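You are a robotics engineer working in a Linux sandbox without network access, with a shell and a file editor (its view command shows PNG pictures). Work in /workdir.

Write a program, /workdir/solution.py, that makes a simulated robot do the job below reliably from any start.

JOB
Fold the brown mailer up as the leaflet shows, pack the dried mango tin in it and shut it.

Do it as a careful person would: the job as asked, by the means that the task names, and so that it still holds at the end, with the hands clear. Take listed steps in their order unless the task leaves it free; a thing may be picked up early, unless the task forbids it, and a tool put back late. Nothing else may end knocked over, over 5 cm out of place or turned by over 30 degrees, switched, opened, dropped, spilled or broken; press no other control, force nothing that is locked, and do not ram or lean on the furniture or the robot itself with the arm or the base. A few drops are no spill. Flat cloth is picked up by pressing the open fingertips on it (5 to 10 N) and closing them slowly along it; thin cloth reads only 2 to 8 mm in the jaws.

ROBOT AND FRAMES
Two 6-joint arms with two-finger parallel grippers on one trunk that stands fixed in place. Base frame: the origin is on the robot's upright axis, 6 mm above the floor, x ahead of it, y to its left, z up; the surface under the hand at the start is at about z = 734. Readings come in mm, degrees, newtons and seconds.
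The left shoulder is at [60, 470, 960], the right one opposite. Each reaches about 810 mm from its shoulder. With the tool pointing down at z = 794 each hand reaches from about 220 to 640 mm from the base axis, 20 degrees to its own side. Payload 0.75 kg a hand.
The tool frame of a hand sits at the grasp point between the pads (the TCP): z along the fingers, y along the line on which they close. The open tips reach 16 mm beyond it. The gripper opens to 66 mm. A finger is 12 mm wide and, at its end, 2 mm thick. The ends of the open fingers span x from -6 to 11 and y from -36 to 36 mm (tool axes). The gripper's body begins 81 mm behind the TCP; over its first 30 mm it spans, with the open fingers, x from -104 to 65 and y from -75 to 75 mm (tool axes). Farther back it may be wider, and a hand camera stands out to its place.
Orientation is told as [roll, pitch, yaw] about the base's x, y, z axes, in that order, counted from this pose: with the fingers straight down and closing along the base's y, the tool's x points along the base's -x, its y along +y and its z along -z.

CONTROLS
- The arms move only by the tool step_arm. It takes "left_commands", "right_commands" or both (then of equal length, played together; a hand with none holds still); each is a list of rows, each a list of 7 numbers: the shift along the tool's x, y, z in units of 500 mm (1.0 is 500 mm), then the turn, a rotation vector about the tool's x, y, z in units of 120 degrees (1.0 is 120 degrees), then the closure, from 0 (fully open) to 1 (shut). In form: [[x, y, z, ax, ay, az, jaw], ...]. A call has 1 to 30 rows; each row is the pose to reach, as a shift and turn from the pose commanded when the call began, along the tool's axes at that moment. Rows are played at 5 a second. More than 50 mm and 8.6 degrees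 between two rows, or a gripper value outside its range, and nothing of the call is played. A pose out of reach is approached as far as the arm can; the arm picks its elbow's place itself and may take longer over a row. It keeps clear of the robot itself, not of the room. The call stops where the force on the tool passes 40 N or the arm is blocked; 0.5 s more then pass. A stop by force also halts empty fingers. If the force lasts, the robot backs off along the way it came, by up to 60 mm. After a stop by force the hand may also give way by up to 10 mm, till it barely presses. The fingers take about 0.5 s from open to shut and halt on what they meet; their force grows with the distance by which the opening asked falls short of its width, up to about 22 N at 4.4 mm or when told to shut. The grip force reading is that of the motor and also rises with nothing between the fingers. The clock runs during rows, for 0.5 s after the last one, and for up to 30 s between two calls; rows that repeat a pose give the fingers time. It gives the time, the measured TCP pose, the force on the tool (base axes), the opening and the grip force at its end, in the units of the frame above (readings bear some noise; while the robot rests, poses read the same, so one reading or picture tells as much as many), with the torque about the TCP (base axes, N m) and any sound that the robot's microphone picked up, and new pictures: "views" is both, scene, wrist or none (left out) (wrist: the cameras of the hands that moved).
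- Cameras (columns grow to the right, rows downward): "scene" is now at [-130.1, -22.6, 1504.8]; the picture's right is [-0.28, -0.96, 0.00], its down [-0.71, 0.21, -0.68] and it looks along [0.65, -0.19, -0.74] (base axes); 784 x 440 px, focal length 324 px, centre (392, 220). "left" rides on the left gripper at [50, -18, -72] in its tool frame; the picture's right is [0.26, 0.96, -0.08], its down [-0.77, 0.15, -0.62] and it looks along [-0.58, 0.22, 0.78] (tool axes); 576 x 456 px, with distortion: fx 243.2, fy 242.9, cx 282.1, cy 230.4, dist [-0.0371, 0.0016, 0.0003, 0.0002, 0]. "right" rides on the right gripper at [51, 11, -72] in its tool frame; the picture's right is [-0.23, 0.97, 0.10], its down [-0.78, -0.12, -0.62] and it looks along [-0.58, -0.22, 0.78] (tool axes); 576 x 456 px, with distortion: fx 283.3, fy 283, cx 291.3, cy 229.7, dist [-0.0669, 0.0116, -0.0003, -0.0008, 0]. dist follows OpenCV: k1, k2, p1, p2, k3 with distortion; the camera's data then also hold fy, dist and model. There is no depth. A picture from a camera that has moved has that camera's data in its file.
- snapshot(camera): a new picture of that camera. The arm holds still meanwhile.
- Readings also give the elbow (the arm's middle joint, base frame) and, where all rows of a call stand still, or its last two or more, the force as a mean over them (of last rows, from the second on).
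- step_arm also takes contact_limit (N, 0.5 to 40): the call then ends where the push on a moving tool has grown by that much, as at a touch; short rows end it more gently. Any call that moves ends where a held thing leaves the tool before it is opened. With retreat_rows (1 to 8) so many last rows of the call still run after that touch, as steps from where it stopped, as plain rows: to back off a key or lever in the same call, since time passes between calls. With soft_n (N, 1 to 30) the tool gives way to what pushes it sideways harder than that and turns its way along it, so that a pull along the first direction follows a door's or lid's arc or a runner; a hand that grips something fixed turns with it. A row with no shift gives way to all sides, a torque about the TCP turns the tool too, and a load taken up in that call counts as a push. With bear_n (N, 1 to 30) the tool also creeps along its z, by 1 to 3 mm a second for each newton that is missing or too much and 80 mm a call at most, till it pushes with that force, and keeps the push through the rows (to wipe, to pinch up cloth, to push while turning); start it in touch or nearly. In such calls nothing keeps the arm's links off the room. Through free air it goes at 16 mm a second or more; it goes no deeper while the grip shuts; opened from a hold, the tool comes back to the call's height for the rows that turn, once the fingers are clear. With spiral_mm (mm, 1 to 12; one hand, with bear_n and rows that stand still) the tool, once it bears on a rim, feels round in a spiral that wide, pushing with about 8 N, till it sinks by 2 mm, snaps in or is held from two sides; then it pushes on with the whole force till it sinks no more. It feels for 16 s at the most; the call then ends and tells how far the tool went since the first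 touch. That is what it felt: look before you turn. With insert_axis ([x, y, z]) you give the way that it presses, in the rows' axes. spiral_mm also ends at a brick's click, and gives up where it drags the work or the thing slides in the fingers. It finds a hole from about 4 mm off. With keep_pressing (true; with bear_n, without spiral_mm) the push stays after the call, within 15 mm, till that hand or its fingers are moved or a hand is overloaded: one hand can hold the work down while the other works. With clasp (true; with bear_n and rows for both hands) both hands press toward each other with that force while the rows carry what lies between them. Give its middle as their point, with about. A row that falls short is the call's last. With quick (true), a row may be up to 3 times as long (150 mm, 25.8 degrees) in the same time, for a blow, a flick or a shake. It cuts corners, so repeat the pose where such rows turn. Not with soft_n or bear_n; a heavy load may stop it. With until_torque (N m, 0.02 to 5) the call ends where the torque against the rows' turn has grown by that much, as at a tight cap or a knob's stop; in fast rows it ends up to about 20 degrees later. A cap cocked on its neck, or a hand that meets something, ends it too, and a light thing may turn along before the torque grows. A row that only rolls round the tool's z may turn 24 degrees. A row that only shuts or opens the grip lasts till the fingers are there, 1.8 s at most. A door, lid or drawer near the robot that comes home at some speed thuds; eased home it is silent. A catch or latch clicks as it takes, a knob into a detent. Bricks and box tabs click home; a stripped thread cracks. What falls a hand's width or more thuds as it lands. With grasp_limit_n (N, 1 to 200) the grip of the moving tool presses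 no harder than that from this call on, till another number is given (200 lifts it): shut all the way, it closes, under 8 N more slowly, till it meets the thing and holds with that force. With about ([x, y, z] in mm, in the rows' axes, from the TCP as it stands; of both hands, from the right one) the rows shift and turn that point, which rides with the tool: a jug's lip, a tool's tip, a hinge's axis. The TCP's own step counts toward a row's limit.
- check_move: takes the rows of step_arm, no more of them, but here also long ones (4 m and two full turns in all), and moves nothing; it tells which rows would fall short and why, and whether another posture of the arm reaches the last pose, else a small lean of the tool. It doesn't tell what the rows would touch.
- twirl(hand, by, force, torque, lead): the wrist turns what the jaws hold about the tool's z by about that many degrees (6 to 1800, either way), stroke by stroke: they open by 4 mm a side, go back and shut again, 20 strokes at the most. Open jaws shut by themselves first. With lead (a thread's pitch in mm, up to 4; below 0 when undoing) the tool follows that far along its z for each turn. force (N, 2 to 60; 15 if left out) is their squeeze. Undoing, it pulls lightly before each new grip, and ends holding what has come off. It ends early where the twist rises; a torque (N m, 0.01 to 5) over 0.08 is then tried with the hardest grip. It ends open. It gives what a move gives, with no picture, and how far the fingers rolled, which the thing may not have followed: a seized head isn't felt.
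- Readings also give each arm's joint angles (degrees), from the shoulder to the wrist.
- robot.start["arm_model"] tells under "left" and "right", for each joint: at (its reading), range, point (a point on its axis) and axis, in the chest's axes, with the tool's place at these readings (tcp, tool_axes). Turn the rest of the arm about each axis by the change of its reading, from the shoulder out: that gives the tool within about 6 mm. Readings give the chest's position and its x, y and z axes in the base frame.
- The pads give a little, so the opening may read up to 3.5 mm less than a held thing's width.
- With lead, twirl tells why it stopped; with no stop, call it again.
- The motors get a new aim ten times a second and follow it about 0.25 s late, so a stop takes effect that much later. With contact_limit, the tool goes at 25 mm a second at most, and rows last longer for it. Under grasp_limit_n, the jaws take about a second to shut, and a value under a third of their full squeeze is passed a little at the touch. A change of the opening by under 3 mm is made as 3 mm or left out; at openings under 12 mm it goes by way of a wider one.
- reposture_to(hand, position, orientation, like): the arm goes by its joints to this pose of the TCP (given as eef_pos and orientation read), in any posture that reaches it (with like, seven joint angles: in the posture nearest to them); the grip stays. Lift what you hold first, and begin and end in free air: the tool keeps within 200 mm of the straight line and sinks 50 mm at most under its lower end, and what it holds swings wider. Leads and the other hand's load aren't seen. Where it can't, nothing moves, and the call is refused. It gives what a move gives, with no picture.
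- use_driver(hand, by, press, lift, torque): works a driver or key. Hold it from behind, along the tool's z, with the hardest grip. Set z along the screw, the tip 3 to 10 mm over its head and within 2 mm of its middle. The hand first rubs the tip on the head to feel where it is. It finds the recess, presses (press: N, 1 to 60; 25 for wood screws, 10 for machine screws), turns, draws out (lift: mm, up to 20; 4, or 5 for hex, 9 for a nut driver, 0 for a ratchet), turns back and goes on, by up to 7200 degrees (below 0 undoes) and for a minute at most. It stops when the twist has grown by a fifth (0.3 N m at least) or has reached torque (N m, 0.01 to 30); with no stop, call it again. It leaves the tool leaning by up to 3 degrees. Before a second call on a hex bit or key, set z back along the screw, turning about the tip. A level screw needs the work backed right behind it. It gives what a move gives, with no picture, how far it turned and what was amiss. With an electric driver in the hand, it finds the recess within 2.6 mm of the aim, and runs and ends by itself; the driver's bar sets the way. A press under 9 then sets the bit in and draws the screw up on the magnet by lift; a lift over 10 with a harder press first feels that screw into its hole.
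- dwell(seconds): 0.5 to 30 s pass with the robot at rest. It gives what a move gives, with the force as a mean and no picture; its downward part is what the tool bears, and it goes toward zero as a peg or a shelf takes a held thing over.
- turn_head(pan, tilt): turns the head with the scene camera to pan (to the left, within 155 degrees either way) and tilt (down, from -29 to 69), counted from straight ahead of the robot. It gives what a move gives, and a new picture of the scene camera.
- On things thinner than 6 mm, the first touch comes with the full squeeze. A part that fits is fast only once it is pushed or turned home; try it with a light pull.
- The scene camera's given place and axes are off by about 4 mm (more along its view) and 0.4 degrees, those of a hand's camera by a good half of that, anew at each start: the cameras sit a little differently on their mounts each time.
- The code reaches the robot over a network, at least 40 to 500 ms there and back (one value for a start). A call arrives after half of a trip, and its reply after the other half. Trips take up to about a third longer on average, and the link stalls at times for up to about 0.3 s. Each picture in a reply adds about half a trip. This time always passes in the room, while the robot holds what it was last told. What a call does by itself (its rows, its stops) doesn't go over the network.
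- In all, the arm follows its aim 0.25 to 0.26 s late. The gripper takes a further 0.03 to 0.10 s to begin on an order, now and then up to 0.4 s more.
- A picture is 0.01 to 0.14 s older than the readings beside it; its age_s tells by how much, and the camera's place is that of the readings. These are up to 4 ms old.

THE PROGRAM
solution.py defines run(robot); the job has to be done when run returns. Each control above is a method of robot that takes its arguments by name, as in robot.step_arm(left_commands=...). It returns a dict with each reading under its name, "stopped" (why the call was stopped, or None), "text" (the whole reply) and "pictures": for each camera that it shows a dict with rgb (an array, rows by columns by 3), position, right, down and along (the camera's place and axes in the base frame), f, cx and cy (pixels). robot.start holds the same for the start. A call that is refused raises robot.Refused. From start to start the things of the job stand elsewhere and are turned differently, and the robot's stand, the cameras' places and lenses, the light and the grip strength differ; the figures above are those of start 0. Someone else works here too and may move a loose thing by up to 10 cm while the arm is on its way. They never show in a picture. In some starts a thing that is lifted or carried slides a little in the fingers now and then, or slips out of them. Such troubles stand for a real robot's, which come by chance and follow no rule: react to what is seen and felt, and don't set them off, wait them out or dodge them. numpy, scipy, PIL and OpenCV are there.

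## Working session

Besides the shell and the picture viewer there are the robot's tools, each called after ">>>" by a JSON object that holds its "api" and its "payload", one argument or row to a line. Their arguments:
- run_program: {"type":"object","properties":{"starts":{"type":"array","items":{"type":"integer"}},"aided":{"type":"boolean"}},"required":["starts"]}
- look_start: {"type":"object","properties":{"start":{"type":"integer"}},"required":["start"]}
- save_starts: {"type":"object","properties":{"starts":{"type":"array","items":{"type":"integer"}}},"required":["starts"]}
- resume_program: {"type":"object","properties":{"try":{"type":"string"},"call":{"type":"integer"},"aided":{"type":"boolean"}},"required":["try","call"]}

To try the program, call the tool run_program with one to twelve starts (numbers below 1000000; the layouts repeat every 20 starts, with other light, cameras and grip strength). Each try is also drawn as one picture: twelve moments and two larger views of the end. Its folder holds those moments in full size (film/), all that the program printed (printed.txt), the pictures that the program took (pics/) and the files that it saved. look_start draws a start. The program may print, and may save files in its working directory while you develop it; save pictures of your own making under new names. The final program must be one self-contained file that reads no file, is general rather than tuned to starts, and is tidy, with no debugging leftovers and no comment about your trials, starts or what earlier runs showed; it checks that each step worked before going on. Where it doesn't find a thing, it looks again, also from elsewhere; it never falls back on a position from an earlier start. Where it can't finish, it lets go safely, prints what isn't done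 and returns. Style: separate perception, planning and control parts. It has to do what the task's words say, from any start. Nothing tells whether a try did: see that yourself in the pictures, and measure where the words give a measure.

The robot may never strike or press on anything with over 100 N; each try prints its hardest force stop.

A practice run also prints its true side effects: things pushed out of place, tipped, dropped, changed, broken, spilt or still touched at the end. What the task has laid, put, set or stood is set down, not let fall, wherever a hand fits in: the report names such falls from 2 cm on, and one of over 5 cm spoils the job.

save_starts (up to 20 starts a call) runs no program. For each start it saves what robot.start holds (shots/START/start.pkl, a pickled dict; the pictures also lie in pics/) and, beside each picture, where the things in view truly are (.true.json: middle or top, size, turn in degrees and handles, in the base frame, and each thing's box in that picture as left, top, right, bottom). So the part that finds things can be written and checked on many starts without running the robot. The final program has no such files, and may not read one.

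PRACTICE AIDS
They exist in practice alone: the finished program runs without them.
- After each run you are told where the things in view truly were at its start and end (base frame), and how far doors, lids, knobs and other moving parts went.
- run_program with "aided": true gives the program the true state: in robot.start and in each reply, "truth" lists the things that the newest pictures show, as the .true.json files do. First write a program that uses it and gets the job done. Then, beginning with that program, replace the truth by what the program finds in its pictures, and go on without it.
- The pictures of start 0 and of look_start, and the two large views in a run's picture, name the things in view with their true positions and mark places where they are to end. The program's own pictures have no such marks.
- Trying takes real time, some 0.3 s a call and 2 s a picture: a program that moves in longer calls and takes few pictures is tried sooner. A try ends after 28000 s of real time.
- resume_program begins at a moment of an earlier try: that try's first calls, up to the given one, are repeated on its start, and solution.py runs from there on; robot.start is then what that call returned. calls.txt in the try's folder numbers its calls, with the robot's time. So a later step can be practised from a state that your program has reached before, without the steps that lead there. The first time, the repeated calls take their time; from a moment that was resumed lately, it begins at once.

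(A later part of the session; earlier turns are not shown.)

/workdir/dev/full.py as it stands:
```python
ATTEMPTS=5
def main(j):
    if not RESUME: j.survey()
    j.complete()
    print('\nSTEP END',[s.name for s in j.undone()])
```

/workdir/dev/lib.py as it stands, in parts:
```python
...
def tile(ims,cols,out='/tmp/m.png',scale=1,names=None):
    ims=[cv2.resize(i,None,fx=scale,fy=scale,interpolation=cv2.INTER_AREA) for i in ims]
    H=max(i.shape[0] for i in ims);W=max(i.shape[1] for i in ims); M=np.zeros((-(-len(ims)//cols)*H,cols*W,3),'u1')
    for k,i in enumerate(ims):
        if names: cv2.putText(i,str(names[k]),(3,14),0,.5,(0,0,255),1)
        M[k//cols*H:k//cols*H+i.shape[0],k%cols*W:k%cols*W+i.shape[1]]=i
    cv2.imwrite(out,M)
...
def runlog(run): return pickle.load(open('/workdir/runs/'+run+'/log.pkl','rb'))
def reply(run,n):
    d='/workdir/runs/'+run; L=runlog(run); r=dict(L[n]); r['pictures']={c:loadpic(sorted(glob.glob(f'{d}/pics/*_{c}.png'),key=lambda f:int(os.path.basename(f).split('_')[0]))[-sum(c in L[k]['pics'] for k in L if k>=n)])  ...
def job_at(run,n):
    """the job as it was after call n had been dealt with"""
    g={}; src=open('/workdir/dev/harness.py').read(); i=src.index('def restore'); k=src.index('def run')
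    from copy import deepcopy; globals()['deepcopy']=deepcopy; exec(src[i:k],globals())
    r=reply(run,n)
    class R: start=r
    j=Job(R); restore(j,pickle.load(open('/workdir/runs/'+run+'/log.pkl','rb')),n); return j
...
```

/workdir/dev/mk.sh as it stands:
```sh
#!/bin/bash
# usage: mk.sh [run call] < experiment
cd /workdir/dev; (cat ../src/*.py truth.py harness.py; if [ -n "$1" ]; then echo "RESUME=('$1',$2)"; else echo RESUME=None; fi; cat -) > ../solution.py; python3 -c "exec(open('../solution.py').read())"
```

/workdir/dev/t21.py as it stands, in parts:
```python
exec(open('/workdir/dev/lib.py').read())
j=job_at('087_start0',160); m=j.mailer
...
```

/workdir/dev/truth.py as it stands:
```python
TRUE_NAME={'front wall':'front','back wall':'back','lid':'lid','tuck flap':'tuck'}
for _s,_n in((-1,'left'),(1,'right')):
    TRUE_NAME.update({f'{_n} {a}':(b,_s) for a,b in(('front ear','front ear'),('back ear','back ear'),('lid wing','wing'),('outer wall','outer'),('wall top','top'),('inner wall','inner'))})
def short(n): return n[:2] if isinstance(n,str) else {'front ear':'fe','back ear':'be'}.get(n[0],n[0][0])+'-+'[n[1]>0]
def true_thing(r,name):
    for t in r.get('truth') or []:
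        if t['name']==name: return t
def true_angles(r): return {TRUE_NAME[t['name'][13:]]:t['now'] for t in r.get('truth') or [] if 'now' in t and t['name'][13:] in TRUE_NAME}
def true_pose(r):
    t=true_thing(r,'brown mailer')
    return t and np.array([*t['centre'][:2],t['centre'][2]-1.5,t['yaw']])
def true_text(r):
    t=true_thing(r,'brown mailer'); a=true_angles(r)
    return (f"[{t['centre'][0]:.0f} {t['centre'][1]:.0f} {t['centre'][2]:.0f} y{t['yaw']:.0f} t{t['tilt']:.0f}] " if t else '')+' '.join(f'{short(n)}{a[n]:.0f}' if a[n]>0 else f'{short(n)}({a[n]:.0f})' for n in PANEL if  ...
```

```bash
cd /workdir && dev/mk.sh < dev/full.py && cat src/45_find.py
```

```text
# ======================================================================================
# Perception: finding things from scratch
# ======================================================================================
TABLE_HEIGHT = 740
CELL = 5
MAP_X, MAP_Y = np.arange(50, 1100, CELL), np.arange(-750, 800, CELL)
TIN = np.array([120, 56, 34.])
TIN_BOX = np.array([[[-.5, -.5, 0], [.5, .5, 1]]]) * TIN
LEAFLET = np.array([[(0, -210, -50), (195, 210, 130)], [(45, -210, 130), (150, 210, 270)]], float)
FINGER_EDGES = np.array([[(-13.6, 2.3, -25), (-4.85, 0, 0)], [(-4.85, 0, 0), (4.85, 0, 0)],
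                         [(4.85, 2.5, 0), (9.9, 13.3, -25)]])


def grown(mask, radius):
    return cv2.dilate(np.uint8(mask), cv2.getStructuringElement(cv2.MORPH_ELLIPSE, (2 * radius + 1,) * 2)) > 0


def map_points(height):
    return grid(MAP_X, MAP_Y, [height]).reshape(len(MAP_X), len(MAP_Y), 3)


def read_map(table_map, points):
    cells = (points[..., 1::-1] - [MAP_Y[0], MAP_X[0]]) / CELL
    return sample(table_map, np.atleast_2d(cells)).reshape(points.shape[:-1])


def from_above(view, height):
    """The picture's log colours on the map of the table, and which cells it shows."""
    points = map_points(height)
    return sample(view.logs, view.project(points)), view.sees(points.reshape(-1, 3)).reshape(points.shape[:2])


def find_fingers(view, belief, reply):
    """Learn where the camera sits on its hand from the outline of the open fingers."""
    hand, shares = view.name, np.linspace(.15, .85, 8)[:, None]
    edges = FINGER_EDGES + Y * reply[hand + '_width'] / 2
    edges = np.vstack([edges, edges * [1, -1, 1]])
    local = (edges[:, :1] + (edges[:, 1:] - edges[:, :1]) * shares).reshape(-1, 3)
    R = tool_axes(reply[hand + '_orientation'])
    points = reply[hand + '_eef_pos'] + (local + TIP) @ R.T
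    view.correct(np.zeros(6))
    along = view.project(points + .01 * np.repeat(edges[:, 1] - edges[:, 0], 8, 0) @ R.T) - view.project(points)
    normals = unit(along)[:, ::-1] * [1, -1] * np.sign(local[:, 1:2])
    shift = np.zeros(3)
    for step, blur in ((2, 2.), (.5, 1.), (.15, 1.)):
        trials = shift + grid(*[np.arange(-4, 5) * step] * 3)
        rise = dot(sample(slopes(view.lightness, blur), view.project(points - (trials @ R.T)[:, None])), normals)
        scores = np.tanh(rise * 5 * blur).mean(1) - .002 * dot(trials, trials) / 2.5 ** 2
        shift = trials[scores.argmax()]
    if scores.max() > .3:
        H = np.zeros((3, len(belief.x)))
        H[:, belief.part[hand, 'mount']] = R.T @ view.matrix[:3, belief.part[hand, 'mount']]
        belief.absorb(H, np.eye(3) / .5 ** 2, (shift - H @ belief.x) / .5 ** 2)
    return scores.max() > .3


def redder_than_table(view, height, margin):
    """A map that is 1 where the picture is clearly redder than the table, -1 on the table, 0 if unknown."""
    logs, seen = from_above(view, height)
    seen &= logs[..., 1] < max(view.logs[..., 1].max() - .05, np.median(logs[seen, 1]) + .1)
    redness = logs[..., 0] - logs[..., 1]
    ahead = seen & (norm(map_points(0) - [420, 0, 0], axis=-1) < 350)
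    return np.clip((redness - np.percentile(redness[ahead], 25)) / margin - 1, -1, 1) * seen


def match_shape(scores, yaws, template):
    """The x, y and yaw at which a template, a function of points in its own frame, best fits a map."""
    window, best = grid(*[np.arange(-60, 61) * CELL] * 2, [0]).reshape(121, 121, 3), (-np.inf,)
    for yaw in yaws:
        fits = cv2.matchTemplate(np.float32(np.pad(scores, 60)), np.float32(template(window @ about(Z, yaw))),
                                 cv2.TM_CCORR)
        row, column = np.unravel_index(fits.argmax(), fits.shape)
        best = max(best, (fits.max(), MAP_X[row], MAP_Y[column], yaw))
    return np.array(best[1:], float)


def find_blank(view, height):
    def template(points):
        shape = panel_at(points) < 255
        inner, outer = shape & grown(~shape, 5), ~shape & grown(shape, 5)
        return shape / shape.sum() + inner / inner.sum() - 2 * outer / outer.sum()

    return match_shape(redder_than_table(view, height, .08), range(-180, 180, 3), template)


def find_leaflet(view, height, table, blank, yaw):
    """The middle of the leaflet's lower edge, and the direction in which it leans back."""
    def template(points):
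        back, aside = points[..., 0], abs(points[..., 1])
        sheet = (back > 0) & (aside < LEAFLET[0, 1, 1])
        return sheet * (.3 + (back < 50)) - (~sheet & (abs(back) < 50) & (aside < 270))

    scores = np.where(blank, -1, redder_than_table(view, height, .05)) * table
    return match_shape(scores, yaw + np.arange(-24, 25, 2), template)


def on_table(place, height, points):
    """Where points of a thing lie that stands at place: x, y, yaw."""
    return points @ np.swapaxes(about(Z, place[..., 2]), -1, -2) + (place * [1, 1, 0] + Z * height)[..., None, :]


def tin_corners(place, height):
    return on_table(place, height, grid([-.5, .5], [-.5, .5], [0, 1]) * TIN)


def tin_scores(view, places, height, orange, shown, blur):
    """How well a tin at each place fits (a fall in redness round it, orange on its sides), and how much of it shows."""
    feet = np.vstack([grid(np.linspace(-48, 48, 7), [-28, 28], [0]), grid([-60, 60], np.linspace(-18, 18, 4), [0])])
    outward = np.trunc(feet / TIN * 2)
    feet, outward = on_table(places, height, feet), on_table(places * Z, 0, outward)
    facing = np.maximum(dot(unit(view.eye - feet), outward), 0)
    rim = feet + Z * TIN[2] * (facing == 0)[..., None]
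    pixels = view.project(rim)
    seen = read_map(shown, feet) * view.inside(pixels)
    normals = unit(view.project(rim + np.cross(Z, outward)) - pixels)[..., ::-1] * [-1, 1]
    outline = view.edge_strength(pixels, normals, np.array(True), blur, contrast=2)
    sides = sum(sample(orange, view.project(feet + Z * z)) for z in (8, 24)) / 2
    label = sample(orange, view.project(on_table(places, height, grid([-40, 0, 40], [-12, 12], [TIN[2]]))))
    return (dot(outline, seen) / (seen.sum(1) + .5) + .3 * dot(sides, facing * seen) / (dot(facing, seen) + .5)
            - .6 * label.mean(1)), seen.mean(1)


def orange_spots(view, height, allowed):
    """How orange each pixel is, and the places over allowed cells of the map that are most so."""
    rgb, cells = view.rgb / view.white, map_points(height + TIN[2] / 2)
    orange = 1.5 * rgb[..., 0] - .5 * rgb[..., 1] - 1.7 * rgb[..., 2]
    pixels, spots = view.project(cells), []
    strength = (sample(cv2.GaussianBlur(orange, (0, 0), 1), pixels) * view.inside(pixels) * allowed).ravel()
    cells = cells.reshape(-1, 3)
    top = max(strength.max(), .15)
    while len(spots) < 3 and strength.max() > max(.05, .3 * top):
        spots.append(cells[strength.argmax()] * [1, 1, 0])
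        strength[norm((cells - spots[-1])[:, :2], axis=1) < 130] = 0
    return np.clip(orange / top, 0, 1), spots


def unhidden(view, mailer):
    """A map that is 1 where neither the robot nor the mailer would hide the top of the tin."""
    points = map_points(mailer.origin[2] + TIN[2])
    flat = points.reshape(-1, 3)
    seen = view.sees(flat)
    seen[seen] = mailer.cast(view.eye, unit(flat[seen] - view.eye))[0] > norm(flat[seen] - view.eye, axis=1)
    return np.float32(seen.reshape(points.shape[:2]))


def find_tin(views, mailer, allowed):
    """x, y and yaw of the tin, or None."""
    height, maps = mailer.origin[2], [unhidden(view, mailer) for view in views]
    oranges, spots = zip(*(orange_spots(view, height, allowed & (shown > 0)) for view, shown in zip(views, maps)))

    def best_near(place, step, count):
        trials = place + grid(*[np.arange(-count, count + 1) * step] * 3) * [1, 1, 1.3]
        evidence, weight = 0, .3
        for view, orange, shown in zip(views, oranges, maps):
            pixel = norm(place * [1, 1, 0] + Z * height - view.eye) / view.data['f']
            score, share = tin_scores(view, trials, height, orange, shown, max(1., round(.6 * step / pixel)))
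            share *= 3 / max(pixel, 1)
            evidence, weight = evidence + share * (score - .1), weight + share
        best = evidence.argmax()
        return evidence[best] / weight[best], tuple(trials[best])

    found = [best_near(np.array(best_near(spot, 9, 7)[1]), 2.5, 4) for spot in sum(spots, [])]
    score, place = best_near(np.array(max(found)[1]), .7, 4) if found else (0, None)
    return np.array(place) if score > .38 else None


def table_top(votes):
    """The turned rectangle of the map that holds the most votes, its far long side left open, and its yaw."""
    cells, best = map_points(0)[::2, ::2].reshape(-1, 3), (-np.inf,)
    for yaw in np.arange(-90, 90, 1.5):
        bins = np.int32((cells @ about(Z, yaw))[:, :2] / 10 + 150.5)
        table = np.bincount(bins @ [300, 1], votes[::2, ::2].ravel(), 300 * 300).reshape(300, 300)
        sums = np.cumsum(np.cumsum(table, 0), 1)
        sums = sums[50:] - sums[:-50]
        totals = sums - np.minimum.accumulate(sums, 1)
        front, left = np.unravel_index(totals.argmax(), totals.shape)
        best = max(best, (totals.max(), yaw, front + 1, sums[front, :left + 1].argmin() + 1, left + 1))
    _, yaw, front, right, left = best
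    bins = map_points(0) @ about(Z, yaw) / 10 + 150.5
    return (bins[..., 0] >= front) & (bins[..., 1] >= right) & (bins[..., 1] < left), yaw


class Site:
    """Where the table top is, and where the leaflet stands on it."""

    def __init__(self, views, mailer):
        height = mailer.origin[2]
        blank = panel_at(mailer.local(map_points(height))) < 255
        votes = sum(self.table_votes(view, height, blank) * (1 if view.name == 'scene' else .3) for view in views)
        near = norm(map_points(0) - [250, 0, 0], axis=-1) < 650
        table, yaw = table_top((np.where(blank, 0, votes) - .02) * near)
        self.leaflet = find_leaflet(next(view for view in views if view.name == 'scene'), height, table, blank, yaw)
        inner, outer = (cv2.distanceTransform(np.uint8(part), cv2.DIST_L2, 5) for part in (table, ~table))
        self.depth = np.clip(inner - outer, -200, 200) * CELL
        self.free = table & near & (self.from_leaflet(map_points(0), 0) > 20) & (MAP_X[:, None] < 700)

    @staticmethod
    def table_votes(view, height, blank):
        """1 where the map has the tint of the table round the blank, -1 where not, 0 in glare or hidden."""
        logs, seen = from_above(view, height)
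        logs = cv2.GaussianBlur(logs, (0, 0), 1)
        tint, ring = logs[..., ::2] - logs[..., 1:2], seen & grown(blank, 16) & ~grown(blank, 3)
        if ring.sum() < 200:
            return 0
        ring &= tint[..., 0] < np.percentile(tint[ring, 0], 60)
        unlike = norm((tint - np.median(tint[ring], 0)) / [.09, .12], axis=-1)
        light = logs[..., 1] - np.median(logs[ring, 1])
        votes = np.clip(3 - 3 * np.maximum(unlike, -light / .6), -1, 1)
        return np.where(light > .05, np.maximum(votes, 0), votes) * seen

    def inland(self, points):
        """How far points lie inside the table's edge."""
        return read_map(self.depth, points)

    def from_leaflet(self, points, height):
        return box_distance((points - np.r_[self.leaflet[:2], height]) @ about(Z, self.leaflet[2]), LEAFLET)
```

>>> {"api": "run_program", "payload": {
  "starts": [14,17,18,19,1,5],
  "aided": true
}}

```text
start 14: the program ran to its end; ended at 883 s after 244 calls; force stops 0; side effects: none; picture: runs/090_start14/film.png
truly, at the start (base frame, mm): brown mailer middle [317.0, 125.0, 744.0], turned -65.0 degrees; dried mango tin middle [522.0, -57.0, 759.0], turned 14.0 degrees; brown mailer inside top [320.0, 127.0, 745.0], turned -65.0 degrees; brown mailer left lid wing middle [426.0, 284.0, 744.0], turned to 0.0 degrees (shut 90.0, open 0.0); oregano jar middle [278.0, -827.0, 776.0], turned -93.0 degrees; brown mailer left back ear middle [344.0, 261.0, 744.0], turned to 0.0 degrees (shut 90.0, open 0.0); brown mailer lid middle [466.0, 193.0, 744.0], turned to -0.0 degrees (shut 90.0, open 0.0); brown mailer tuck flap middle [537.0, 226.0, 744.0], turned to -0.0 degrees (shut 90.0, open 0.0); brown mailer back wall middle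 [392.0, 160.0, 744.0], turned to -0.0 degrees (shut 90.0, open 0.0); brown mailer left outer wall middle [268.0, 232.0, 744.0], turned to -0.0 degrees (shut 90.0, open 0.0); brown mailer left wall top middle [255.0, 259.0, 744.0], turned to 0.0 degrees (shut 90.0, open 0.0); brown mailer left inner wall middle [243.0, 286.0, 744.0], turned to 0.0 degrees (shut 90.0, open 0.0); nutmeg jar middle [249.0, -906.0, 776.0], turned -84.0 degrees; brown mailer right lid wing middle [508.0, 104.0, 744.0], turned to 0.0 degrees (shut 90.0, open 0.0); large carousel tray middle [434.0, -915.0, 759.0], turned -93.0 degrees; brown mailer right back ear middle [437.0, 57.0, 744.0], turned to 0.0 degrees (shut 90.0, open 0.0)
truly, at the end (base frame, mm): brown mailer right wall top middle [381.0, -86.0, 797.0], turned to 92.6 degrees (shut 90.0, open 0.0); brown mailer left wall top middle [381.0, 89.0, 797.0], turned to 91.3 degrees (shut 90.0, open 0.0); brown mailer right outer wall middle [381.0, -90.0, 771.0], turned to 89.5 degrees (shut 90.0, open 0.0); brown mailer left outer wall middle [381.0, 92.0, 771.0], turned to 89.5 degrees (shut 90.0, open 0.0); brown mailer right lid wing middle [381.0, -79.0, 775.0], turned to 88.8 degrees (shut 90.0, open 0.0); brown mailer left lid wing middle [381.0, 81.0, 775.0], turned to 88.8 degrees (shut 90.0, open 0.0); brown mailer right inner wall middle [381.0, -83.0, 770.0], turned to 86.6 degrees (shut 90.0, open 0.0); brown mailer left inner wall middle [381.0, 85.0, 771.0], turned to 87.9 degrees (shut 90.0, open 0.0); brown mailer lid middle [381.0, 1.0, 794.0], turned to 91.4 degrees (shut 90.0, open 0.0); brown mailer front wall middle [324.0, 1.0, 770.0], turned to 89.3 degrees (shut 90.0, open 0.0); brown mailer tuck flap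 middle [327.0, 1.0, 769.0], turned to 88.1 degrees (shut 90.0, open 0.0); brown mailer back wall middle [437.0, 1.0, 770.0], turned to 91.0 degrees (shut 90.0, open 0.0); leaflet middle [750.0, 193.0, 875.0], turned -85.0 degrees
truly, parts that move: brown mailer left lid wing turns from 90 (shut) to 0 (open) degrees: 0 at the start, 0 to 162.1 on the way, 88.8 at the end; brown mailer left back ear turns from 90 (shut) to 0 (open) degrees: 0 at the start, -26.6 to 168.7 on the way, 89.5 at the end; brown mailer lid turns from 90 (shut) to 0 (open) degrees: -0 at the start, -37 to 91.4 on the way, 91.4 at the end; brown mailer tuck flap turns from 90 (shut) to 0 (open) degrees: -0 at the start, -0 to 129.1 on the way, 88.1 at the end; brown mailer back wall turns from 90 (shut) to 0 (open) degrees: -0 at the start, -0 to 148 on the way, 91 at the end; brown mailer left outer wall turns from 90 (shut) to 0 (open) degrees: -0 at the start, -0 to 90.5 on the way, 89.5 at the end; brown mailer left wall top turns from 90 (shut) to 0 (open) degrees: 0 at the start, 0 to 94.1 on the way, 91.3 at the end; brown mailer left inner wall turns from 90 (shut) to 0 (open) degrees: 0 at the start, 0 to 103.9 on the way, 87.9 at the end

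start 17: the program ran to its end; ended at 212 s after 63 calls; force stops 2, the hardest at 40 N; side effects: none; picture: runs/090_start17/film.png
truly, at the start (base frame, mm): brown mailer middle [270.0, 326.0, 742.0], turned -120.0 degrees; dried mango tin middle [234.0, -58.0, 758.0], turned -24.0 degrees; brown mailer inside top [273.0, 324.0, 743.0], turned -120.0 degrees; brown mailer left front ear middle [255.0, 464.0, 742.0], turned to -0.0 degrees (shut 90.0, open 0.0); brown mailer front wall middle [198.0, 367.0, 742.0], turned to 0.0 degrees (shut 90.0, open 0.0); brown mailer left outer wall middle [328.0, 428.0, 742.0], turned to -0.0 degrees (shut 90.0, open 0.0); brown mailer left wall top middle [343.0, 454.0, 742.0], turned to 0.0 degrees (shut 90.0, open 0.0); brown mailer left inner wall middle [358.0, 479.0, 742.0], turned to 0.0 degrees (shut 90.0, open 0.0); brown mailer left back ear middle [396.0, 382.0, 742.0], turned to 0.0 degrees (shut 90.0, open 0.0); brown mailer back wall middle [342.0, 284.0, 742.0], turned to -0.0 degrees (shut 90.0, open 0.0); brown mailer right outer wall middle [211.0, 224.0, 742.0], turned to -0.0 degrees (shut 90.0, open 0.0); oregano jar middle [160.0, -742.0, 774.0], turned -96.0 degrees; brown mailer right inner wall middle [181.0, 173.0, 742.0], turned to 0.0 degrees (shut 90.0, open 0.0); brown mailer right back ear middle [284.0, 188.0, 742.0], turned to 0.0 degrees (shut 90.0, open 0.0); brown mailer left lid wing middle [462.0, 328.0, 742.0], turned to 0.0 degrees (shut 90.0, open 0.0); brown mailer lid middle [412.0, 244.0, 742.0], turned to -0.0 degrees (shut 90.0, open 0.0)
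truly, at the end (base frame, mm): brown mailer middle [270.0, 326.0, 742.0], turned -120.0 degrees; dried mango tin middle [234.0, -58.0, 757.0], turned -25.0 degrees; brown mailer inside top [273.0, 324.0, 743.0], turned -120.0 degrees; brown mailer left outer wall middle [328.0, 428.0, 742.0], turned to -0.0 degrees (shut 90.0, open 0.0); brown mailer left wall top middle [343.0, 454.0, 742.0], turned to 0.0 degrees (shut 90.0, open 0.0); brown mailer left front ear middle [255.0, 464.0, 742.0], turned to -0.0 degrees (shut 90.0, open 0.0); brown mailer left inner wall middle [358.0, 479.0, 742.0], turned to 0.0 degrees (shut 90.0, open 0.0); brown mailer front wall middle [198.0, 367.0, 742.0], turned to 0.0 degrees (shut 90.0, open 0.0); brown mailer left back ear middle [396.0, 382.0, 742.0], turned to 0.0 degrees (shut 90.0, open 0.0); brown mailer back wall middle [342.0, 284.0, 742.0], turned to -0.0 degrees (shut 90.0, open 0.0); brown mailer right lid wing middle [363.0, 158.0, 742.0], turned to 0.0 degrees (shut 90.0, open 0.0); brown mailer right back ear middle [284.0, 188.0, 742.0], turned to 0.0 degrees (shut 90.0, open 0.0); brown mailer left lid wing middle [462.0, 328.0, 742.0], turned to 0.0 degrees (shut 90.0, open 0.0); brown mailer right inner wall middle [181.0, 173.0, 742.0], turned to 0.0 degrees (shut 90.0, open 0.0); brown mailer right outer wall middle [211.0, 224.0, 742.0], turned to -0.0 degrees (shut 90.0, open 0.0); brown mailer lid middle [412.0, 244.0, 742.0], turned to -0.0 degrees (shut 90.0, open 0.0)
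truly, parts that move: brown mailer left front ear turns from 90 (shut) to 0 (open) degrees: -0 at the start, -0 to -0 on the way, -0 at the end; brown mailer front wall turns from 90 (shut) to 0 (open) degrees: 0 at the start, 0 to 0 on the way, 0 at the end; brown mailer left outer wall turns from 90 (shut) to 0 (open) degrees: -0 at the start, -0 to -0 on the way, -0 at the end; brown mailer left wall top turns from 90 (shut) to 0 (open) degrees: 0 at the start, 0 to 0 on the way, 0 at the end; brown mailer left inner wall turns from 90 (shut) to 0 (open) degrees: 0 at the start, 0 to 0 on the way, 0 at the end; brown mailer left back ear turns from 90 (shut) to 0 (open) degrees: 0 at the start, 0 to 0 on the way, 0 at the end; brown mailer back wall turns from 90 (shut) to 0 (open) degrees: -0 at the start, -0 to -0 on the way, -0 at the end; brown mailer right outer wall turns from 90 (shut) to 0 (open) degrees: -0 at the start, -0 to -0 on the way, -0 at the end

start 18: the program ran to its end; ended at 745 s after 246 calls; force stops 0; side effects: none; picture: runs/090_start18/film.png
truly, at the start (base frame, mm): brown mailer middle [350.0, 138.0, 739.0], turned 52.0 degrees; dried mango tin middle [417.0, -92.0, 755.0], turned 171.0 degrees; brown mailer inside top [346.0, 140.0, 741.0], turned 52.0 degrees; brown mailer left front ear middle [345.0, -1.0, 739.0], turned to -0.0 degrees (shut 90.0, open 0.0); brown mailer left wall top middle [259.0, 22.0, 739.0], turned to 0.0 degrees (shut 90.0, open 0.0); brown mailer left inner wall middle [241.0, -2.0, 739.0], turned to 0.0 degrees (shut 90.0, open 0.0); brown mailer left outer wall middle [278.0, 45.0, 739.0], turned to -0.0 degrees (shut 90.0, open 0.0); brown mailer right back ear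 middle [354.0, 277.0, 739.0], turned to 0.0 degrees (shut 90.0, open 0.0); brown mailer right outer wall middle [422.0, 231.0, 739.0], turned to -0.0 degrees (shut 90.0, open 0.0); brown mailer front wall middle [415.0, 87.0, 739.0], turned to 0.0 degrees (shut 90.0, open 0.0); brown mailer back wall middle [284.0, 189.0, 739.0], turned to -0.0 degrees (shut 90.0, open 0.0); brown mailer right wall top middle [440.0, 254.0, 739.0], turned to 0.0 degrees (shut 90.0, open 0.0); brown mailer right inner wall middle [458.0, 277.0, 739.0], turned to 0.0 degrees (shut 90.0, open 0.0); brown mailer right lid wing middle [279.0, 317.0, 739.0], turned to 0.0 degrees (shut 90.0, open 0.0); brown mailer lid middle [220.0, 239.0, 739.0], turned to -0.0 degrees (shut 90.0, open 0.0); brown mailer right front ear middle [483.0, 176.0, 739.0], turned to -0.0 degrees (shut 90.0, open 0.0)
truly, at the end (base frame, mm): brown mailer right wall top middle [378.0, -95.0, 792.0], turned to 92.8 degrees (shut 90.0, open 0.0); brown mailer left wall top middle [364.0, 80.0, 792.0], turned to 91.6 degrees (shut 90.0, open 0.0); brown mailer right outer wall middle [378.0, -98.0, 766.0], turned to 89.5 degrees (shut 90.0, open 0.0); brown mailer left outer wall middle [364.0, 83.0, 766.0], turned to 89.5 degrees (shut 90.0, open 0.0); brown mailer right lid wing middle [377.0, -87.0, 771.0], turned to 88.8 degrees (shut 90.0, open 0.0); brown mailer left lid wing middle [365.0, 72.0, 771.0], turned to 88.8 degrees (shut 90.0, open 0.0); brown mailer right inner wall middle [377.0, -91.0, 766.0], turned to 86.4 degrees (shut 90.0, open 0.0); brown mailer left inner wall middle [365.0, 76.0, 766.0], turned to 87.7 degrees (shut 90.0, open 0.0); brown mailer lid middle [372.0, -7.0, 790.0],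 turned to 91.5 degrees (shut 90.0, open 0.0); brown mailer front wall middle [314.0, -12.0, 765.0], turned to 89.3 degrees (shut 90.0, open 0.0); brown mailer tuck flap middle [317.0, -12.0, 765.0], turned to 88.0 degrees (shut 90.0, open 0.0); brown mailer back wall middle [427.0, -3.0, 766.0], turned to 90.9 degrees (shut 90.0, open 0.0); leaflet middle [707.0, 57.0, 870.0], turned -79.0 degrees
truly, parts that move: brown mailer left front ear turns from 90 (shut) to 0 (open) degrees: -0 at the start, -30.6 to 172 on the way, 89.5 at the end; brown mailer left wall top turns from 90 (shut) to 0 (open) degrees: 0 at the start, 0 to 94.1 on the way, 91.6 at the end; brown mailer left inner wall turns from 90 (shut) to 0 (open) degrees: 0 at the start, 0 to 107.9 on the way, 87.7 at the end; brown mailer left outer wall turns from 90 (shut) to 0 (open) degrees: -0 at the start, -0 to 90.5 on the way, 89.5 at the end; brown mailer right back ear turns from 90 (shut) to 0 (open) degrees: 0 at the start, -17 to 167.2 on the way, 89.5 at the end; brown mailer right outer wall turns from 90 (shut) to 0 (open) degrees: -0 at the start, -0 to 90.4 on the way, 89.5 at the end; brown mailer front wall turns from 90 (shut) to 0 (open) degrees: 0 at the start, 0 to 149.8 on the way, 89.3 at the end; brown mailer back wall turns from 90 (shut) to 0 (open) degrees: -0 at the start, -0 to 144.3 on the way, 90.9 at the end

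start 19: the program ran to its end; ended at 779 s after 262 calls; force stops 0; side effects: none; picture: runs/090_start19/film.png
truly, at the start (base frame, mm): brown mailer middle [380.0, 24.0, 747.0], turned -120.0 degrees; dried mango tin middle [444.0, -235.0, 762.0], turned 61.0 degrees; brown mailer inside top [384.0, 22.0, 748.0], turned -120.0 degrees; brown mailer front wall middle [309.0, 65.0, 747.0], turned to -0.0 degrees (shut 90.0, open 0.0); brown mailer left front ear middle [366.0, 161.0, 747.0], turned to -0.0 degrees (shut 90.0, open 0.0); brown mailer left outer wall middle [439.0, 125.0, 747.0], turned to -0.0 degrees (shut 90.0, open 0.0); brown mailer left wall top middle [454.0, 151.0, 747.0], turned to 0.0 degrees (shut 90.0, open 0.0); brown mailer right inner wall middle [292.0, -130.0, 747.0], turned to 0.0 degrees (shut 90.0, open 0.0); brown mailer left inner wall middle [469.0, 177.0, 747.0], turned to 0.0 degrees (shut 90.0, open 0.0); brown mailer right wall top middle [307.0, -104.0, 747.0], turned to 0.0 degrees (shut 90.0, open 0.0); brown mailer right front ear middle [254.0, -33.0, 747.0], turned to -0.0 degrees (shut 90.0, open 0.0); brown mailer right outer wall middle [322.0, -78.0, 747.0], turned to -0.0 degrees (shut 90.0, open 0.0); brown mailer right back ear middle [395.0, -114.0, 747.0], turned to 0.0 degrees (shut 90.0, open 0.0); brown mailer back wall middle [453.0, -18.0, 747.0], turned to -0.0 degrees (shut 90.0, open 0.0); brown mailer left back ear middle [507.0, 80.0, 747.0], turned to 0.0 degrees (shut 90.0, open 0.0); brown mailer right lid wing middle [475.0, -145.0, 747.0], turned to 0.0 degrees (shut 90.0, open 0.0)
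truly, at the end (base frame, mm): brown mailer right wall top middle [444.0, -108.0, 800.0], turned to 92.8 degrees (shut 90.0, open 0.0); brown mailer left wall top middle [462.0, 67.0, 800.0], turned to 91.9 degrees (shut 90.0, open 0.0); brown mailer right outer wall middle [443.0, -111.0, 773.0], turned to 89.5 degrees (shut 90.0, open 0.0); brown mailer right lid wing middle [445.0, -100.0, 778.0], turned to 88.8 degrees (shut 90.0, open 0.0); brown mailer right inner wall middle [444.0, -104.0, 773.0], turned to 86.4 degrees (shut 90.0, open 0.0); brown mailer left outer wall middle [462.0, 70.0, 773.0], turned to 89.5 degrees (shut 90.0, open 0.0); brown mailer left lid wing middle [461.0, 59.0, 778.0], turned to 88.8 degrees (shut 90.0, open 0.0); brown mailer left inner wall middle [461.0, 63.0, 773.0], turned to 87.3 degrees (shut 90.0, open 0.0); brown mailer lid middle [453.0, -21.0, 797.0], turned to 91.0 degrees (shut 90.0, open 0.0); brown mailer back wall middle [508.0, -26.0, 773.0], turned to 91.4 degrees (shut 90.0, open 0.0); brown mailer tuck flap middle [399.0, -15.0, 772.0], turned to 88.5 degrees (shut 90.0, open 0.0); brown mailer front wall middle [396.0, -15.0, 773.0], turned to 89.0 degrees (shut 90.0, open 0.0); leaflet middle [827.0, -134.0, 878.0], turned -115.0 degrees
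truly, parts that move: brown mailer front wall turns from 90 (shut) to 0 (open) degrees: -0 at the start, -0 to 150.5 on the way, 89 at the end; brown mailer left front ear turns from 90 (shut) to 0 (open) degrees: -0 at the start, -33.2 to 172 on the way, 89.5 at the end; brown mailer left outer wall turns from 90 (shut) to 0 (open) degrees: -0 at the start, -0 to 90.5 on the way, 89.5 at the end; brown mailer left wall top turns from 90 (shut) to 0 (open) degrees: 0 at the start, 0 to 97.7 on the way, 91.9 at the end; brown mailer right inner wall turns from 90 (shut) to 0 (open) degrees: 0 at the start, 0 to 107 on the way, 86.4 at the end; brown mailer left inner wall turns from 90 (shut) to 0 (open) degrees: 0 at the start, 0 to 105.8 on the way, 87.3 at the end; brown mailer right wall top turns from 90 (shut) to 0 (open) degrees: 0 at the start, 0 to 94 on the way, 92.8 at the end; brown mailer right front ear turns from 90 (shut) to 0 (open) degrees: -0 at the start, -33.2 to 172 on the way, 89.5 at the end

start 1: the program ran to its end; ended at 871 s after 250 calls; force stops 0; side effects: none; picture: runs/090_start1/film.png
truly, at the start (base frame, mm): brown mailer middle [432.0, 305.0, 738.0], turned 150.0 degrees; dried mango tin middle [296.0, -53.0, 754.0], turned -97.0 degrees; brown mailer inside top [430.0, 302.0, 740.0], turned 150.0 degrees; brown mailer right front ear middle [375.0, 432.0, 738.0], turned to -0.0 degrees (shut 90.0, open 0.0); brown mailer right wall top middle [304.0, 378.0, 738.0], turned to -0.0 degrees (shut 90.0, open 0.0); brown mailer right inner wall middle [278.0, 393.0, 738.0], turned to -0.0 degrees (shut 90.0, open 0.0); brown mailer right outer wall middle [330.0, 363.0, 738.0], turned to -0.0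 degrees (shut 90.0, open 0.0); brown mailer front wall middle [473.0, 377.0, 738.0], turned to 0.0 degrees (shut 90.0, open 0.0); brown mailer right back ear middle [294.0, 290.0, 738.0], turned to 0.0 degrees (shut 90.0, open 0.0); brown mailer tuck flap middle [312.0, 95.0, 738.0], turned to -0.0 degrees (shut 90.0, open 0.0); brown mailer back wall middle [391.0, 233.0, 738.0], turned to -0.0 degrees (shut 90.0, open 0.0); brown mailer lid middle [351.0, 162.0, 738.0], turned to -0.0 degrees (shut 90.0, open 0.0); brown mailer left lid wing middle [436.0, 112.0, 738.0], turned to 0.0 degrees (shut 90.0, open 0.0); brown mailer right lid wing middle [264.0, 210.0, 738.0], turned to 0.0 degrees (shut 90.0, open 0.0); brown mailer left front ear middle [570.0, 321.0, 738.0], turned to -0.0 degrees (shut 90.0, open 0.0); brown mailer left outer wall middle [534.0, 247.0, 738.0], turned to -0.0 degrees (shut 90.0, open 0.0)
truly, at the end (base frame, mm): brown mailer right wall top middle [361.0, -80.0, 791.0], turned to 92.7 degrees (shut 90.0, open 0.0); brown mailer left wall top middle [378.0, 95.0, 791.0], turned to 91.9 degrees (shut 90.0, open 0.0); brown mailer right outer wall middle [361.0, -83.0, 765.0], turned to 89.5 degrees (shut 90.0, open 0.0); brown mailer left outer wall middle [378.0, 98.0, 765.0], turned to 89.5 degrees (shut 90.0, open 0.0); brown mailer left lid wing middle [377.0, 87.0, 770.0], turned to 88.8 degrees (shut 90.0, open 0.0); brown mailer right lid wing middle [362.0, -72.0, 770.0], turned to 88.8 degrees (shut 90.0, open 0.0); brown mailer right inner wall middle [362.0, -76.0, 765.0], turned to 86.5 degrees (shut 90.0, open 0.0); brown mailer left inner wall middle [378.0, 91.0, 765.0], turned to 87.3 degrees (shut 90.0, open 0.0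); brown mailer lid middle [370.0, 7.0, 789.0], turned to 91.0 degrees (shut 90.0, open 0.0); brown mailer front wall middle [313.0, 13.0, 765.0], turned to 89.1 degrees (shut 90.0, open 0.0); brown mailer tuck flap middle [316.0, 12.0, 764.0], turned to 88.5 degrees (shut 90.0, open 0.0); brown mailer back wall middle [425.0, 2.0, 765.0], turned to 91.4 degrees (shut 90.0, open 0.0); leaflet middle [732.0, 62.0, 869.0], turned -116.0 degrees
truly, parts that move: brown mailer right front ear turns from 90 (shut) to 0 (open) degrees: -0 at the start, -23.3 to 169.4 on the way, 89.5 at the end; brown mailer right wall top turns from 90 (shut) to 0 (open) degrees: -0 at the start, -0 to 94.1 on the way, 92.7 at the end; brown mailer right inner wall turns from 90 (shut) to 0 (open) degrees: -0 at the start, -0 to 101.5 on the way, 86.5 at the end; brown mailer right outer wall turns from 90 (shut) to 0 (open) degrees: -0 at the start, -0 to 90.5 on the way, 89.5 at the end; brown mailer front wall turns from 90 (shut) to 0 (open) degrees: 0 at the start, 0 to 147.1 on the way, 89.1 at the end; brown mailer right back ear turns from 90 (shut) to 0 (open) degrees: 0 at the start, -17.2 to 163.8 on the way, 89.5 at the end; brown mailer tuck flap turns from 90 (shut) to 0 (open) degrees: -0 at the start, -0.1 to 126.5 on the way, 88.5 at the end; brown mailer back wall turns from 90 (shut) to 0 (open) degrees: -0 at the start, -0 to 144.5 on the way, 91.4 at the end

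start 5: the program ran to its end; ended at 832 s after 239 calls; force stops 0; side effects: none; picture: runs/090_start5/film.png
truly, at the start (base frame, mm): brown mailer middle [377.0, 143.0, 748.0], turned -20.0 degrees; dried mango tin middle [458.0, -100.0, 763.0], turned -47.0 degrees; brown mailer inside top [378.0, 147.0, 749.0], turned -20.0 degrees; brown mailer lid middle [432.0, 298.0, 748.0], turned to -0.0 degrees (shut 90.0, open 0.0); brown mailer tuck flap middle [458.0, 371.0, 748.0], turned to -0.0 degrees (shut 90.0, open 0.0); brown mailer left lid wing middle [340.0, 332.0, 748.0], turned to 0.0 degrees (shut 90.0, open 0.0); brown mailer back wall middle [405.0, 221.0, 748.0], turned to -0.0 degrees (shut 90.0, open 0.0); brown mailer right lid wing middle [526.0, 266.0, 748.0], turned to 0.0 degrees (shut 90.0, open 0.0); brown mailer left back ear middle [299.0, 257.0, 748.0], turned to 0.0 degrees (shut 90.0, open 0.0); brown mailer right back ear middle [510.0, 182.0, 748.0], turned to 0.0 degrees (shut 90.0, open 0.0); brown mailer left outer wall middle [266.0, 182.0, 748.0], turned to -0.0 degrees (shut 90.0, open 0.0); brown mailer right outer wall middle [488.0, 103.0, 748.0], turned to -0.0 degrees (shut 90.0, open 0.0); brown mailer left wall top middle [238.0, 192.0, 748.0], turned to -0.0 degrees (shut 90.0, open 0.0); brown mailer front wall middle [349.0, 65.0, 748.0], turned to 0.0 degrees (shut 90.0, open 0.0); brown mailer right wall top middle [516.0, 93.0, 748.0], turned to 0.0 degrees (shut 90.0, open 0.0); brown mailer left inner wall middle [211.0, 202.0, 748.0], turned to -0.0 degrees (shut 90.0, open 0.0)
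truly, at the end (base frame, mm): brown mailer left wall top middle [384.0, 86.0, 801.0], turned to 91.6 degrees (shut 90.0, open 0.0); brown mailer right wall top middle [398.0, -89.0, 801.0], turned to 92.7 degrees (shut 90.0, open 0.0); brown mailer left outer wall middle [384.0, 89.0, 775.0], turned to 89.5 degrees (shut 90.0, open 0.0); brown mailer right outer wall middle [398.0, -92.0, 775.0], turned to 89.5 degrees (shut 90.0, open 0.0); brown mailer left lid wing middle [385.0, 78.0, 779.0], turned to 88.8 degrees (shut 90.0, open 0.0); brown mailer right lid wing middle [397.0, -81.0, 779.0], turned to 88.8 degrees (shut 90.0, open 0.0); brown mailer left inner wall middle [385.0, 82.0, 775.0], turned to 87.7 degrees (shut 90.0, open 0.0); brown mailer right inner wall middle [397.0, -85.0, 775.0], turned to 86.5 degrees (shut 90.0, open 0.0); brown mailer lid middle [391.0, -1.0, 799.0], turned to 91.0 degrees (shut 90.0, open 0.0); brown mailer front wall middle [334.0, -6.0, 774.0], turned to 89.1 degrees (shut 90.0, open 0.0); brown mailer tuck flap middle [337.0, -6.0, 773.0], turned to 88.5 degrees (shut 90.0, open 0.0); brown mailer back wall middle [447.0, 3.0, 775.0], turned to 91.4 degrees (shut 90.0, open 0.0)
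truly, parts that move: brown mailer lid turns from 90 (shut) to 0 (open) degrees: -0 at the start, -29.4 to 91 on the way, 91 at the end; brown mailer tuck flap turns from 90 (shut) to 0 (open) degrees: -0 at the start, -0 to 127.7 on the way, 88.5 at the end; brown mailer left lid wing turns from 90 (shut) to 0 (open) degrees: 0 at the start, 0 to 170 on the way, 88.8 at the end; brown mailer back wall turns from 90 (shut) to 0 (open) degrees: -0 at the start, -0 to 143.4 on the way, 91.4 at the end; brown mailer right lid wing turns from 90 (shut) to 0 (open) degrees: 0 at the start, 0 to 172 on the way, 88.8 at the end; brown mailer left back ear turns from 90 (shut) to 0 (open) degrees: 0 at the start, -14.5 to 171.7 on the way, 89.5 at the end; brown mailer right back ear turns from 90 (shut) to 0 (open) degrees: 0 at the start, -14.5 to 167.8 on the way, 89.5 at the end; brown mailer left outer wall turns from 90 (shut) to 0 (open) degrees: -0 at the start, -0 to 90.5 on the way, 89.5 at the end
```

```bash
cd /workdir && cat dev/brief.py; python3 dev/brief.py 6; cut -c1-200 runs/090_start17/printed.txt | head -40
```

```text
# brief.py K : one line of steps per run, with failures
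import sys,glob,re
for d in sorted(glob.glob('/workdir/runs/*'))[-int(sys.argv[1]):]:
    out=[]
    for l in open(d+'/printed.txt'):
        if l.startswith('STEP END'): out.append('\n   END '+l[9:80].strip())
        elif l.startswith('STEP'):
            w=l.split(); out.append(' '+w[1]+''.join(x[:3].capitalize() for x in w[3:] if x not in('the','to','and','in','off','over'))[:9])
        elif l.startswith('Trying'): out.append('[FAIL '+l.split(': ',1)[1].strip().replace('the ','')[:75]+']')
        elif 'LOOK FAILED' in l: out.append('[LOOK]')
        elif 'thud' in l or 'left the tool' in l: out.append('['+l.strip()[:70]+']')
        elif 'WRONG' in l:
            w=[x for x in l.split('WRONG')[1].split() if not re.match(r'[ti][-+]',x)]
            if w: out.append('[WRONG '+' '.join(w)+']')
        elif 'Error' in l or 'Setback' in l or l.startswith(('Giving','Not done','The mailer is')): out.append('\n   '+l.strip()[:200])
    print('==',d.split('/')[-1],''.join(out))
== 090_start1  #3PutTinAsi #14LayBlaStr #23LayBlaStr #32GetLidTab #51CreTuc #61RaiFroBac #80TurTraFac #87FolRigFro #98FolRigBac #109FolLefFro #120FolLefBac #131GetLefSid #143RolLefSid #159PreLefSid #165GetRigSid #177RolRigSid #193PreRigSid #199FolLefWin #213FolRigWin #227PacTin #242ShuLid
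   END []
== 090_start14  #3PutTinAsi #15LayBlaStr #23LayBlaStr #31GetLidTab #50CreTuc #59RaiFroBac #78TurTraFac #85FolRigFro #96FolRigBac #107FolLefFro #118FolLefBac #129GetLefSid #141RolLefSid #156PreLefSid #162GetRigSid #174RolRigSid #189PreRigSid #195FolLefWin #209FolRigWin #223PacTin #236ShuLid
   END []
== 090_start17  #3PutTinAsi[FAIL move was stopped in row 4 (right hand): force on tool passed its limit at 4] #12FinTin #17PutTinAsi[FAIL tin is not to be seen.] #22FinTin #27PutTinAsi[FAIL move was stopped in row 4 (right hand): force on tool passed its limit at 4] #38FinTin #43PutTinAsi[FAIL tin is not to be seen.] #48FinTin #53PutTinAsi[FAIL tin is not to be seen.] #58FinTin
   END ['put the tin aside', 'lay the blank straight', 'get the lid off the ta
== 090_start18  #3PutTinAsi #14LayBlaStr #23LayBlaStr #31GetLidTab #50CreTuc #59RaiFroBac #78TurTraFac #85FolRigFro #96FolRigBac #107FolLefFro #118FolLefBac #129GetLefSid #141RolLefSid #156PreLefSid #162GetRigSid #174RolRigSid #189PreRigSid #195FolLefWin #209FolRigWin #223PacTin #238ShuLid
   END []
== 090_start19  #3PutTinAsi #14LayBlaStr #22LayBlaStr #30LayBlaStr #38GetLidTab #49CreTuc #58BenLidUp #68RaiFroBac #88TurTraFac #95FolRigFro #106FolRigBac #117FolLefFro #128FolLefBac #139GetLefSid #151RolLefSid #167TurTraFac #174PreLefSid #180GetRigSid #192RolRigSid #207PreRigSid #213FolLefWin #227FolRigWin #241PacTin #254ShuLid[WRONG tu114]
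   END []
== 090_start5  #3PutTinAsi #16LayBlaStr #24GetLidTab #43CreTuc #52RaiFroBac #71TurTraFac #78FolRigFro #89FolRigBac #100FolLefFro #111FolLefBac #122GetLefSid #134RolLefSid #149PreLefSid #155GetRigSid #167RolRigSid #182PreRigSid #188FolLefWin #202FolRigWin #216PacTin #231ShuLid
   END []
STEP #3 7s put the tin aside
   ! 9 stopped in row 4 (right hand): the force on the tool passed its limit at 40 N (the readings are from after the stop); the commanded pose is now the measured one
Trying to put the tin aside: the move was stopped in row 4 (right hand): the force on the tool passed its limit at 40 N (the readings are from after the stop); the commanded pose is now the measured o
#12 42s look q0.79 [272 330 742 y-120]  | [270 326 742 y-120 t0] 
  => [270 326 742 y-120 t0]  
STEP #12 42s find the tin
#17 57s look q0.82 [272 330 742 y-120]  | [270 326 742 y-120 t0] 
  => [270 326 742 y-120 t0]  
STEP #17 57s put the tin aside
Trying to put the tin aside: the tin is not to be seen.
#22 77s look q0.81 [272 330 742 y-120]  | [270 326 742 y-120 t0] 
  => [270 326 742 y-120 t0]  
STEP #22 77s find the tin
#27 92s look q0.80 [272 330 742 y-120]  | [270 326 742 y-120 t0] 
  => [270 326 742 y-120 t0]  
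STEP #27 92s put the tin aside
   ! 35 stopped in row 4 (right hand): the force on the tool passed its limit at 40 N (the readings are from after the stop); the commanded pose is now the measured one
Trying to put the tin aside: the move was stopped in row 4 (right hand): the force on the tool passed its limit at 40 N (the readings are from after the stop); the commanded pose is now the measured o
#38 124s look q0.81 [272 330 742 y-120]  | [270 326 742 y-120 t0] 
  => [270 326 742 y-120 t0]  
STEP #38 124s find the tin
#43 140s look q0.81 [272 330 742 y-120]  | [270 326 742 y-120 t0] 
  => [270 326 742 y-120 t0]  
STEP #43 140s put the tin aside
Trying to put the tin aside: the tin is not to be seen.
#48 160s look q0.81 [272 330 742 y-120]  | [270 326 742 y-120 t0] 
  => [270 326 742 y-120 t0]  
STEP #48 160s find the tin
#53 175s look q0.81 [271 330 742 y-120]  | [270 326 742 y-120 t0] 
  => [270 326 742 y-120 t0]  
STEP #53 175s put the tin aside
Trying to put the tin aside: the tin is not to be seen.
#58 195s look q0.80 [271 330 742 y-120]  | [270 326 742 y-120 t0] 
  => [270 326 742 y-120 t0]  
STEP #58 195s find the tin
#63 211s look q0.81 [271 330 742 y-120]  | [270 326 742 y-120 t0] 
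  => [270 326 742 y-120 t0]  

STEP END ['put the tin aside', 'lay the blank straight', 'get the lid off the table', 'crease the tuck', 'raise the front and back walls', 'turn the tray to face the robot', 'fold the right front ear 
                                                                                                                                                                                                        
```

```bash
cd /workdir && cat > /tmp/a.py <<'E'
exec(open('/workdir/dev/lib.py').read())
run='090_start17'; L=runlog(run)
for n in range(3,22):
    r=L[n]; b=r['state'][0]
    print(n,r['call'][0],r['pics'],'tin',b['tin'],'R',np.array(r['right_eef_pos']),np.array(r['right_orientation']),np.array(r['right_wrist_force']))
j=job_at(run,3); print(j.crosswise.state[:4],j.lengthwise.state[:4],j.belief.site.leaflet)
ims=[]
for n in (6,19):
    if L[n]['pics']:
        r=reply(run,n); ims+=[r['pictures'][c]['rgb'][...,::-1].copy() for c in ('scene','right')]
tile(ims,2,scale=.8)
E
python3 /tmp/a.py
```

```text
3 step_arm ['scene', 'right', 'left'] tin [238.4 -53.7 -23.4] R [ 270.8 -368.2  988.7] [ 0.4  0.7 70. ] [-2.7 -1.5 -2. ]
4 step_arm [] tin [238.4 -53.7 -23.4] R [237.6 -65.  812. ] [ -1.9   1.6 -25.7] [-2.7 -5.9  1. ]
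5 step_arm ['scene', 'right', 'left'] tin [234.9  -54.7  -24.31] R [237.8 -64.3 811.5] [ -1.9   1.6 -25.7] [-2.4 -5.   0.7]
6 step_arm [] tin [234.9  -54.7  -24.31] R [235.9 -65.2 803.2] [ -1.7   1.3 -26.6] [1.1 1.6 3.6]
7 step_arm [] tin [234.9  -54.7  -24.31] R [236.2 -65.8 762.3] [ -1.5   1.  -26.6] [0.6 1.1 2. ]
8 step_arm [] tin None R [237.8 -61.8 762.8] [ -0.7   1.  -26.8] [ 3.8  7.3 -1.2]
9 step_arm [] tin None R [239.5 -62.1 766.2] [ -0.8   1.6 -25.3] [ 0.3 -2.5  0.6]
10 step_arm [] tin None R [238.6 -62.1 828.5] [ -0.7   1.9 -25.8] [ 0.2  0.2 -4.4]
11 step_arm [] tin None R [294.5  10.1 935.9] [ 18.7 -30.   63.4] [-0.1  0.6 -3.8]
12 step_arm ['scene', 'right', 'left'] tin None R [295.1  10.5 936.9] [ 18.8 -30.1  63.3] [-0.6  0.  -3.4]
13 step_arm [] tin None R [ 263.6 -365.6  990.8] [ 1.7 -2.4 68.3] [4.1 1.6 0.7]
14 turn_head ['scene'] tin None R [ 263.4 -366.   990.4] [ 1.7 -2.3 68.3] [4.3 1.7 0.3]
15 step_arm ['scene', 'right', 'left'] tin [237.4  -53.8  -25.22] R [ 263.4 -366.   990.3] [ 1.7 -2.3 68.3] [3.9 1.7 1.4]
16 step_arm [] tin [237.4  -53.8  -25.22] R [296.8  13.4 933.3] [ 18.5 -29.7  63.3] [-3.3 -5.2  0.6]
17 step_arm ['scene', 'right', 'left'] tin [237.4  -53.8  -25.22] R [296.7  14.6 934.3] [ 18.8 -30.1  63. ] [-2.3 -3.   1.3]
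18 step_arm [] tin [237.4  -53.8  -25.22] R [240.2 -57.2 812.7] [ -0.6   1.6 -28.1] [ 0.5 -0.3  2.6]
19 step_arm ['scene', 'right', 'left'] tin None R [240.2 -57.3 812.7] [ -0.6   1.5 -28.1] [1.1 1.8 1.3]
20 step_arm [] tin None R [238.5 -58.5 876.1] [ -0.8   1.9 -28.4] [-0.3  0.4 -3.5]
21 step_arm [] tin None R [297.6  13.6 932.4] [ 18.5 -29.9  63.3] [ 1.   0.6 -3.2]
[320.95  64.37 741.61 188.  ] [370.     0.   741.61 -90.  ] [605.  240.  -14.5]
```

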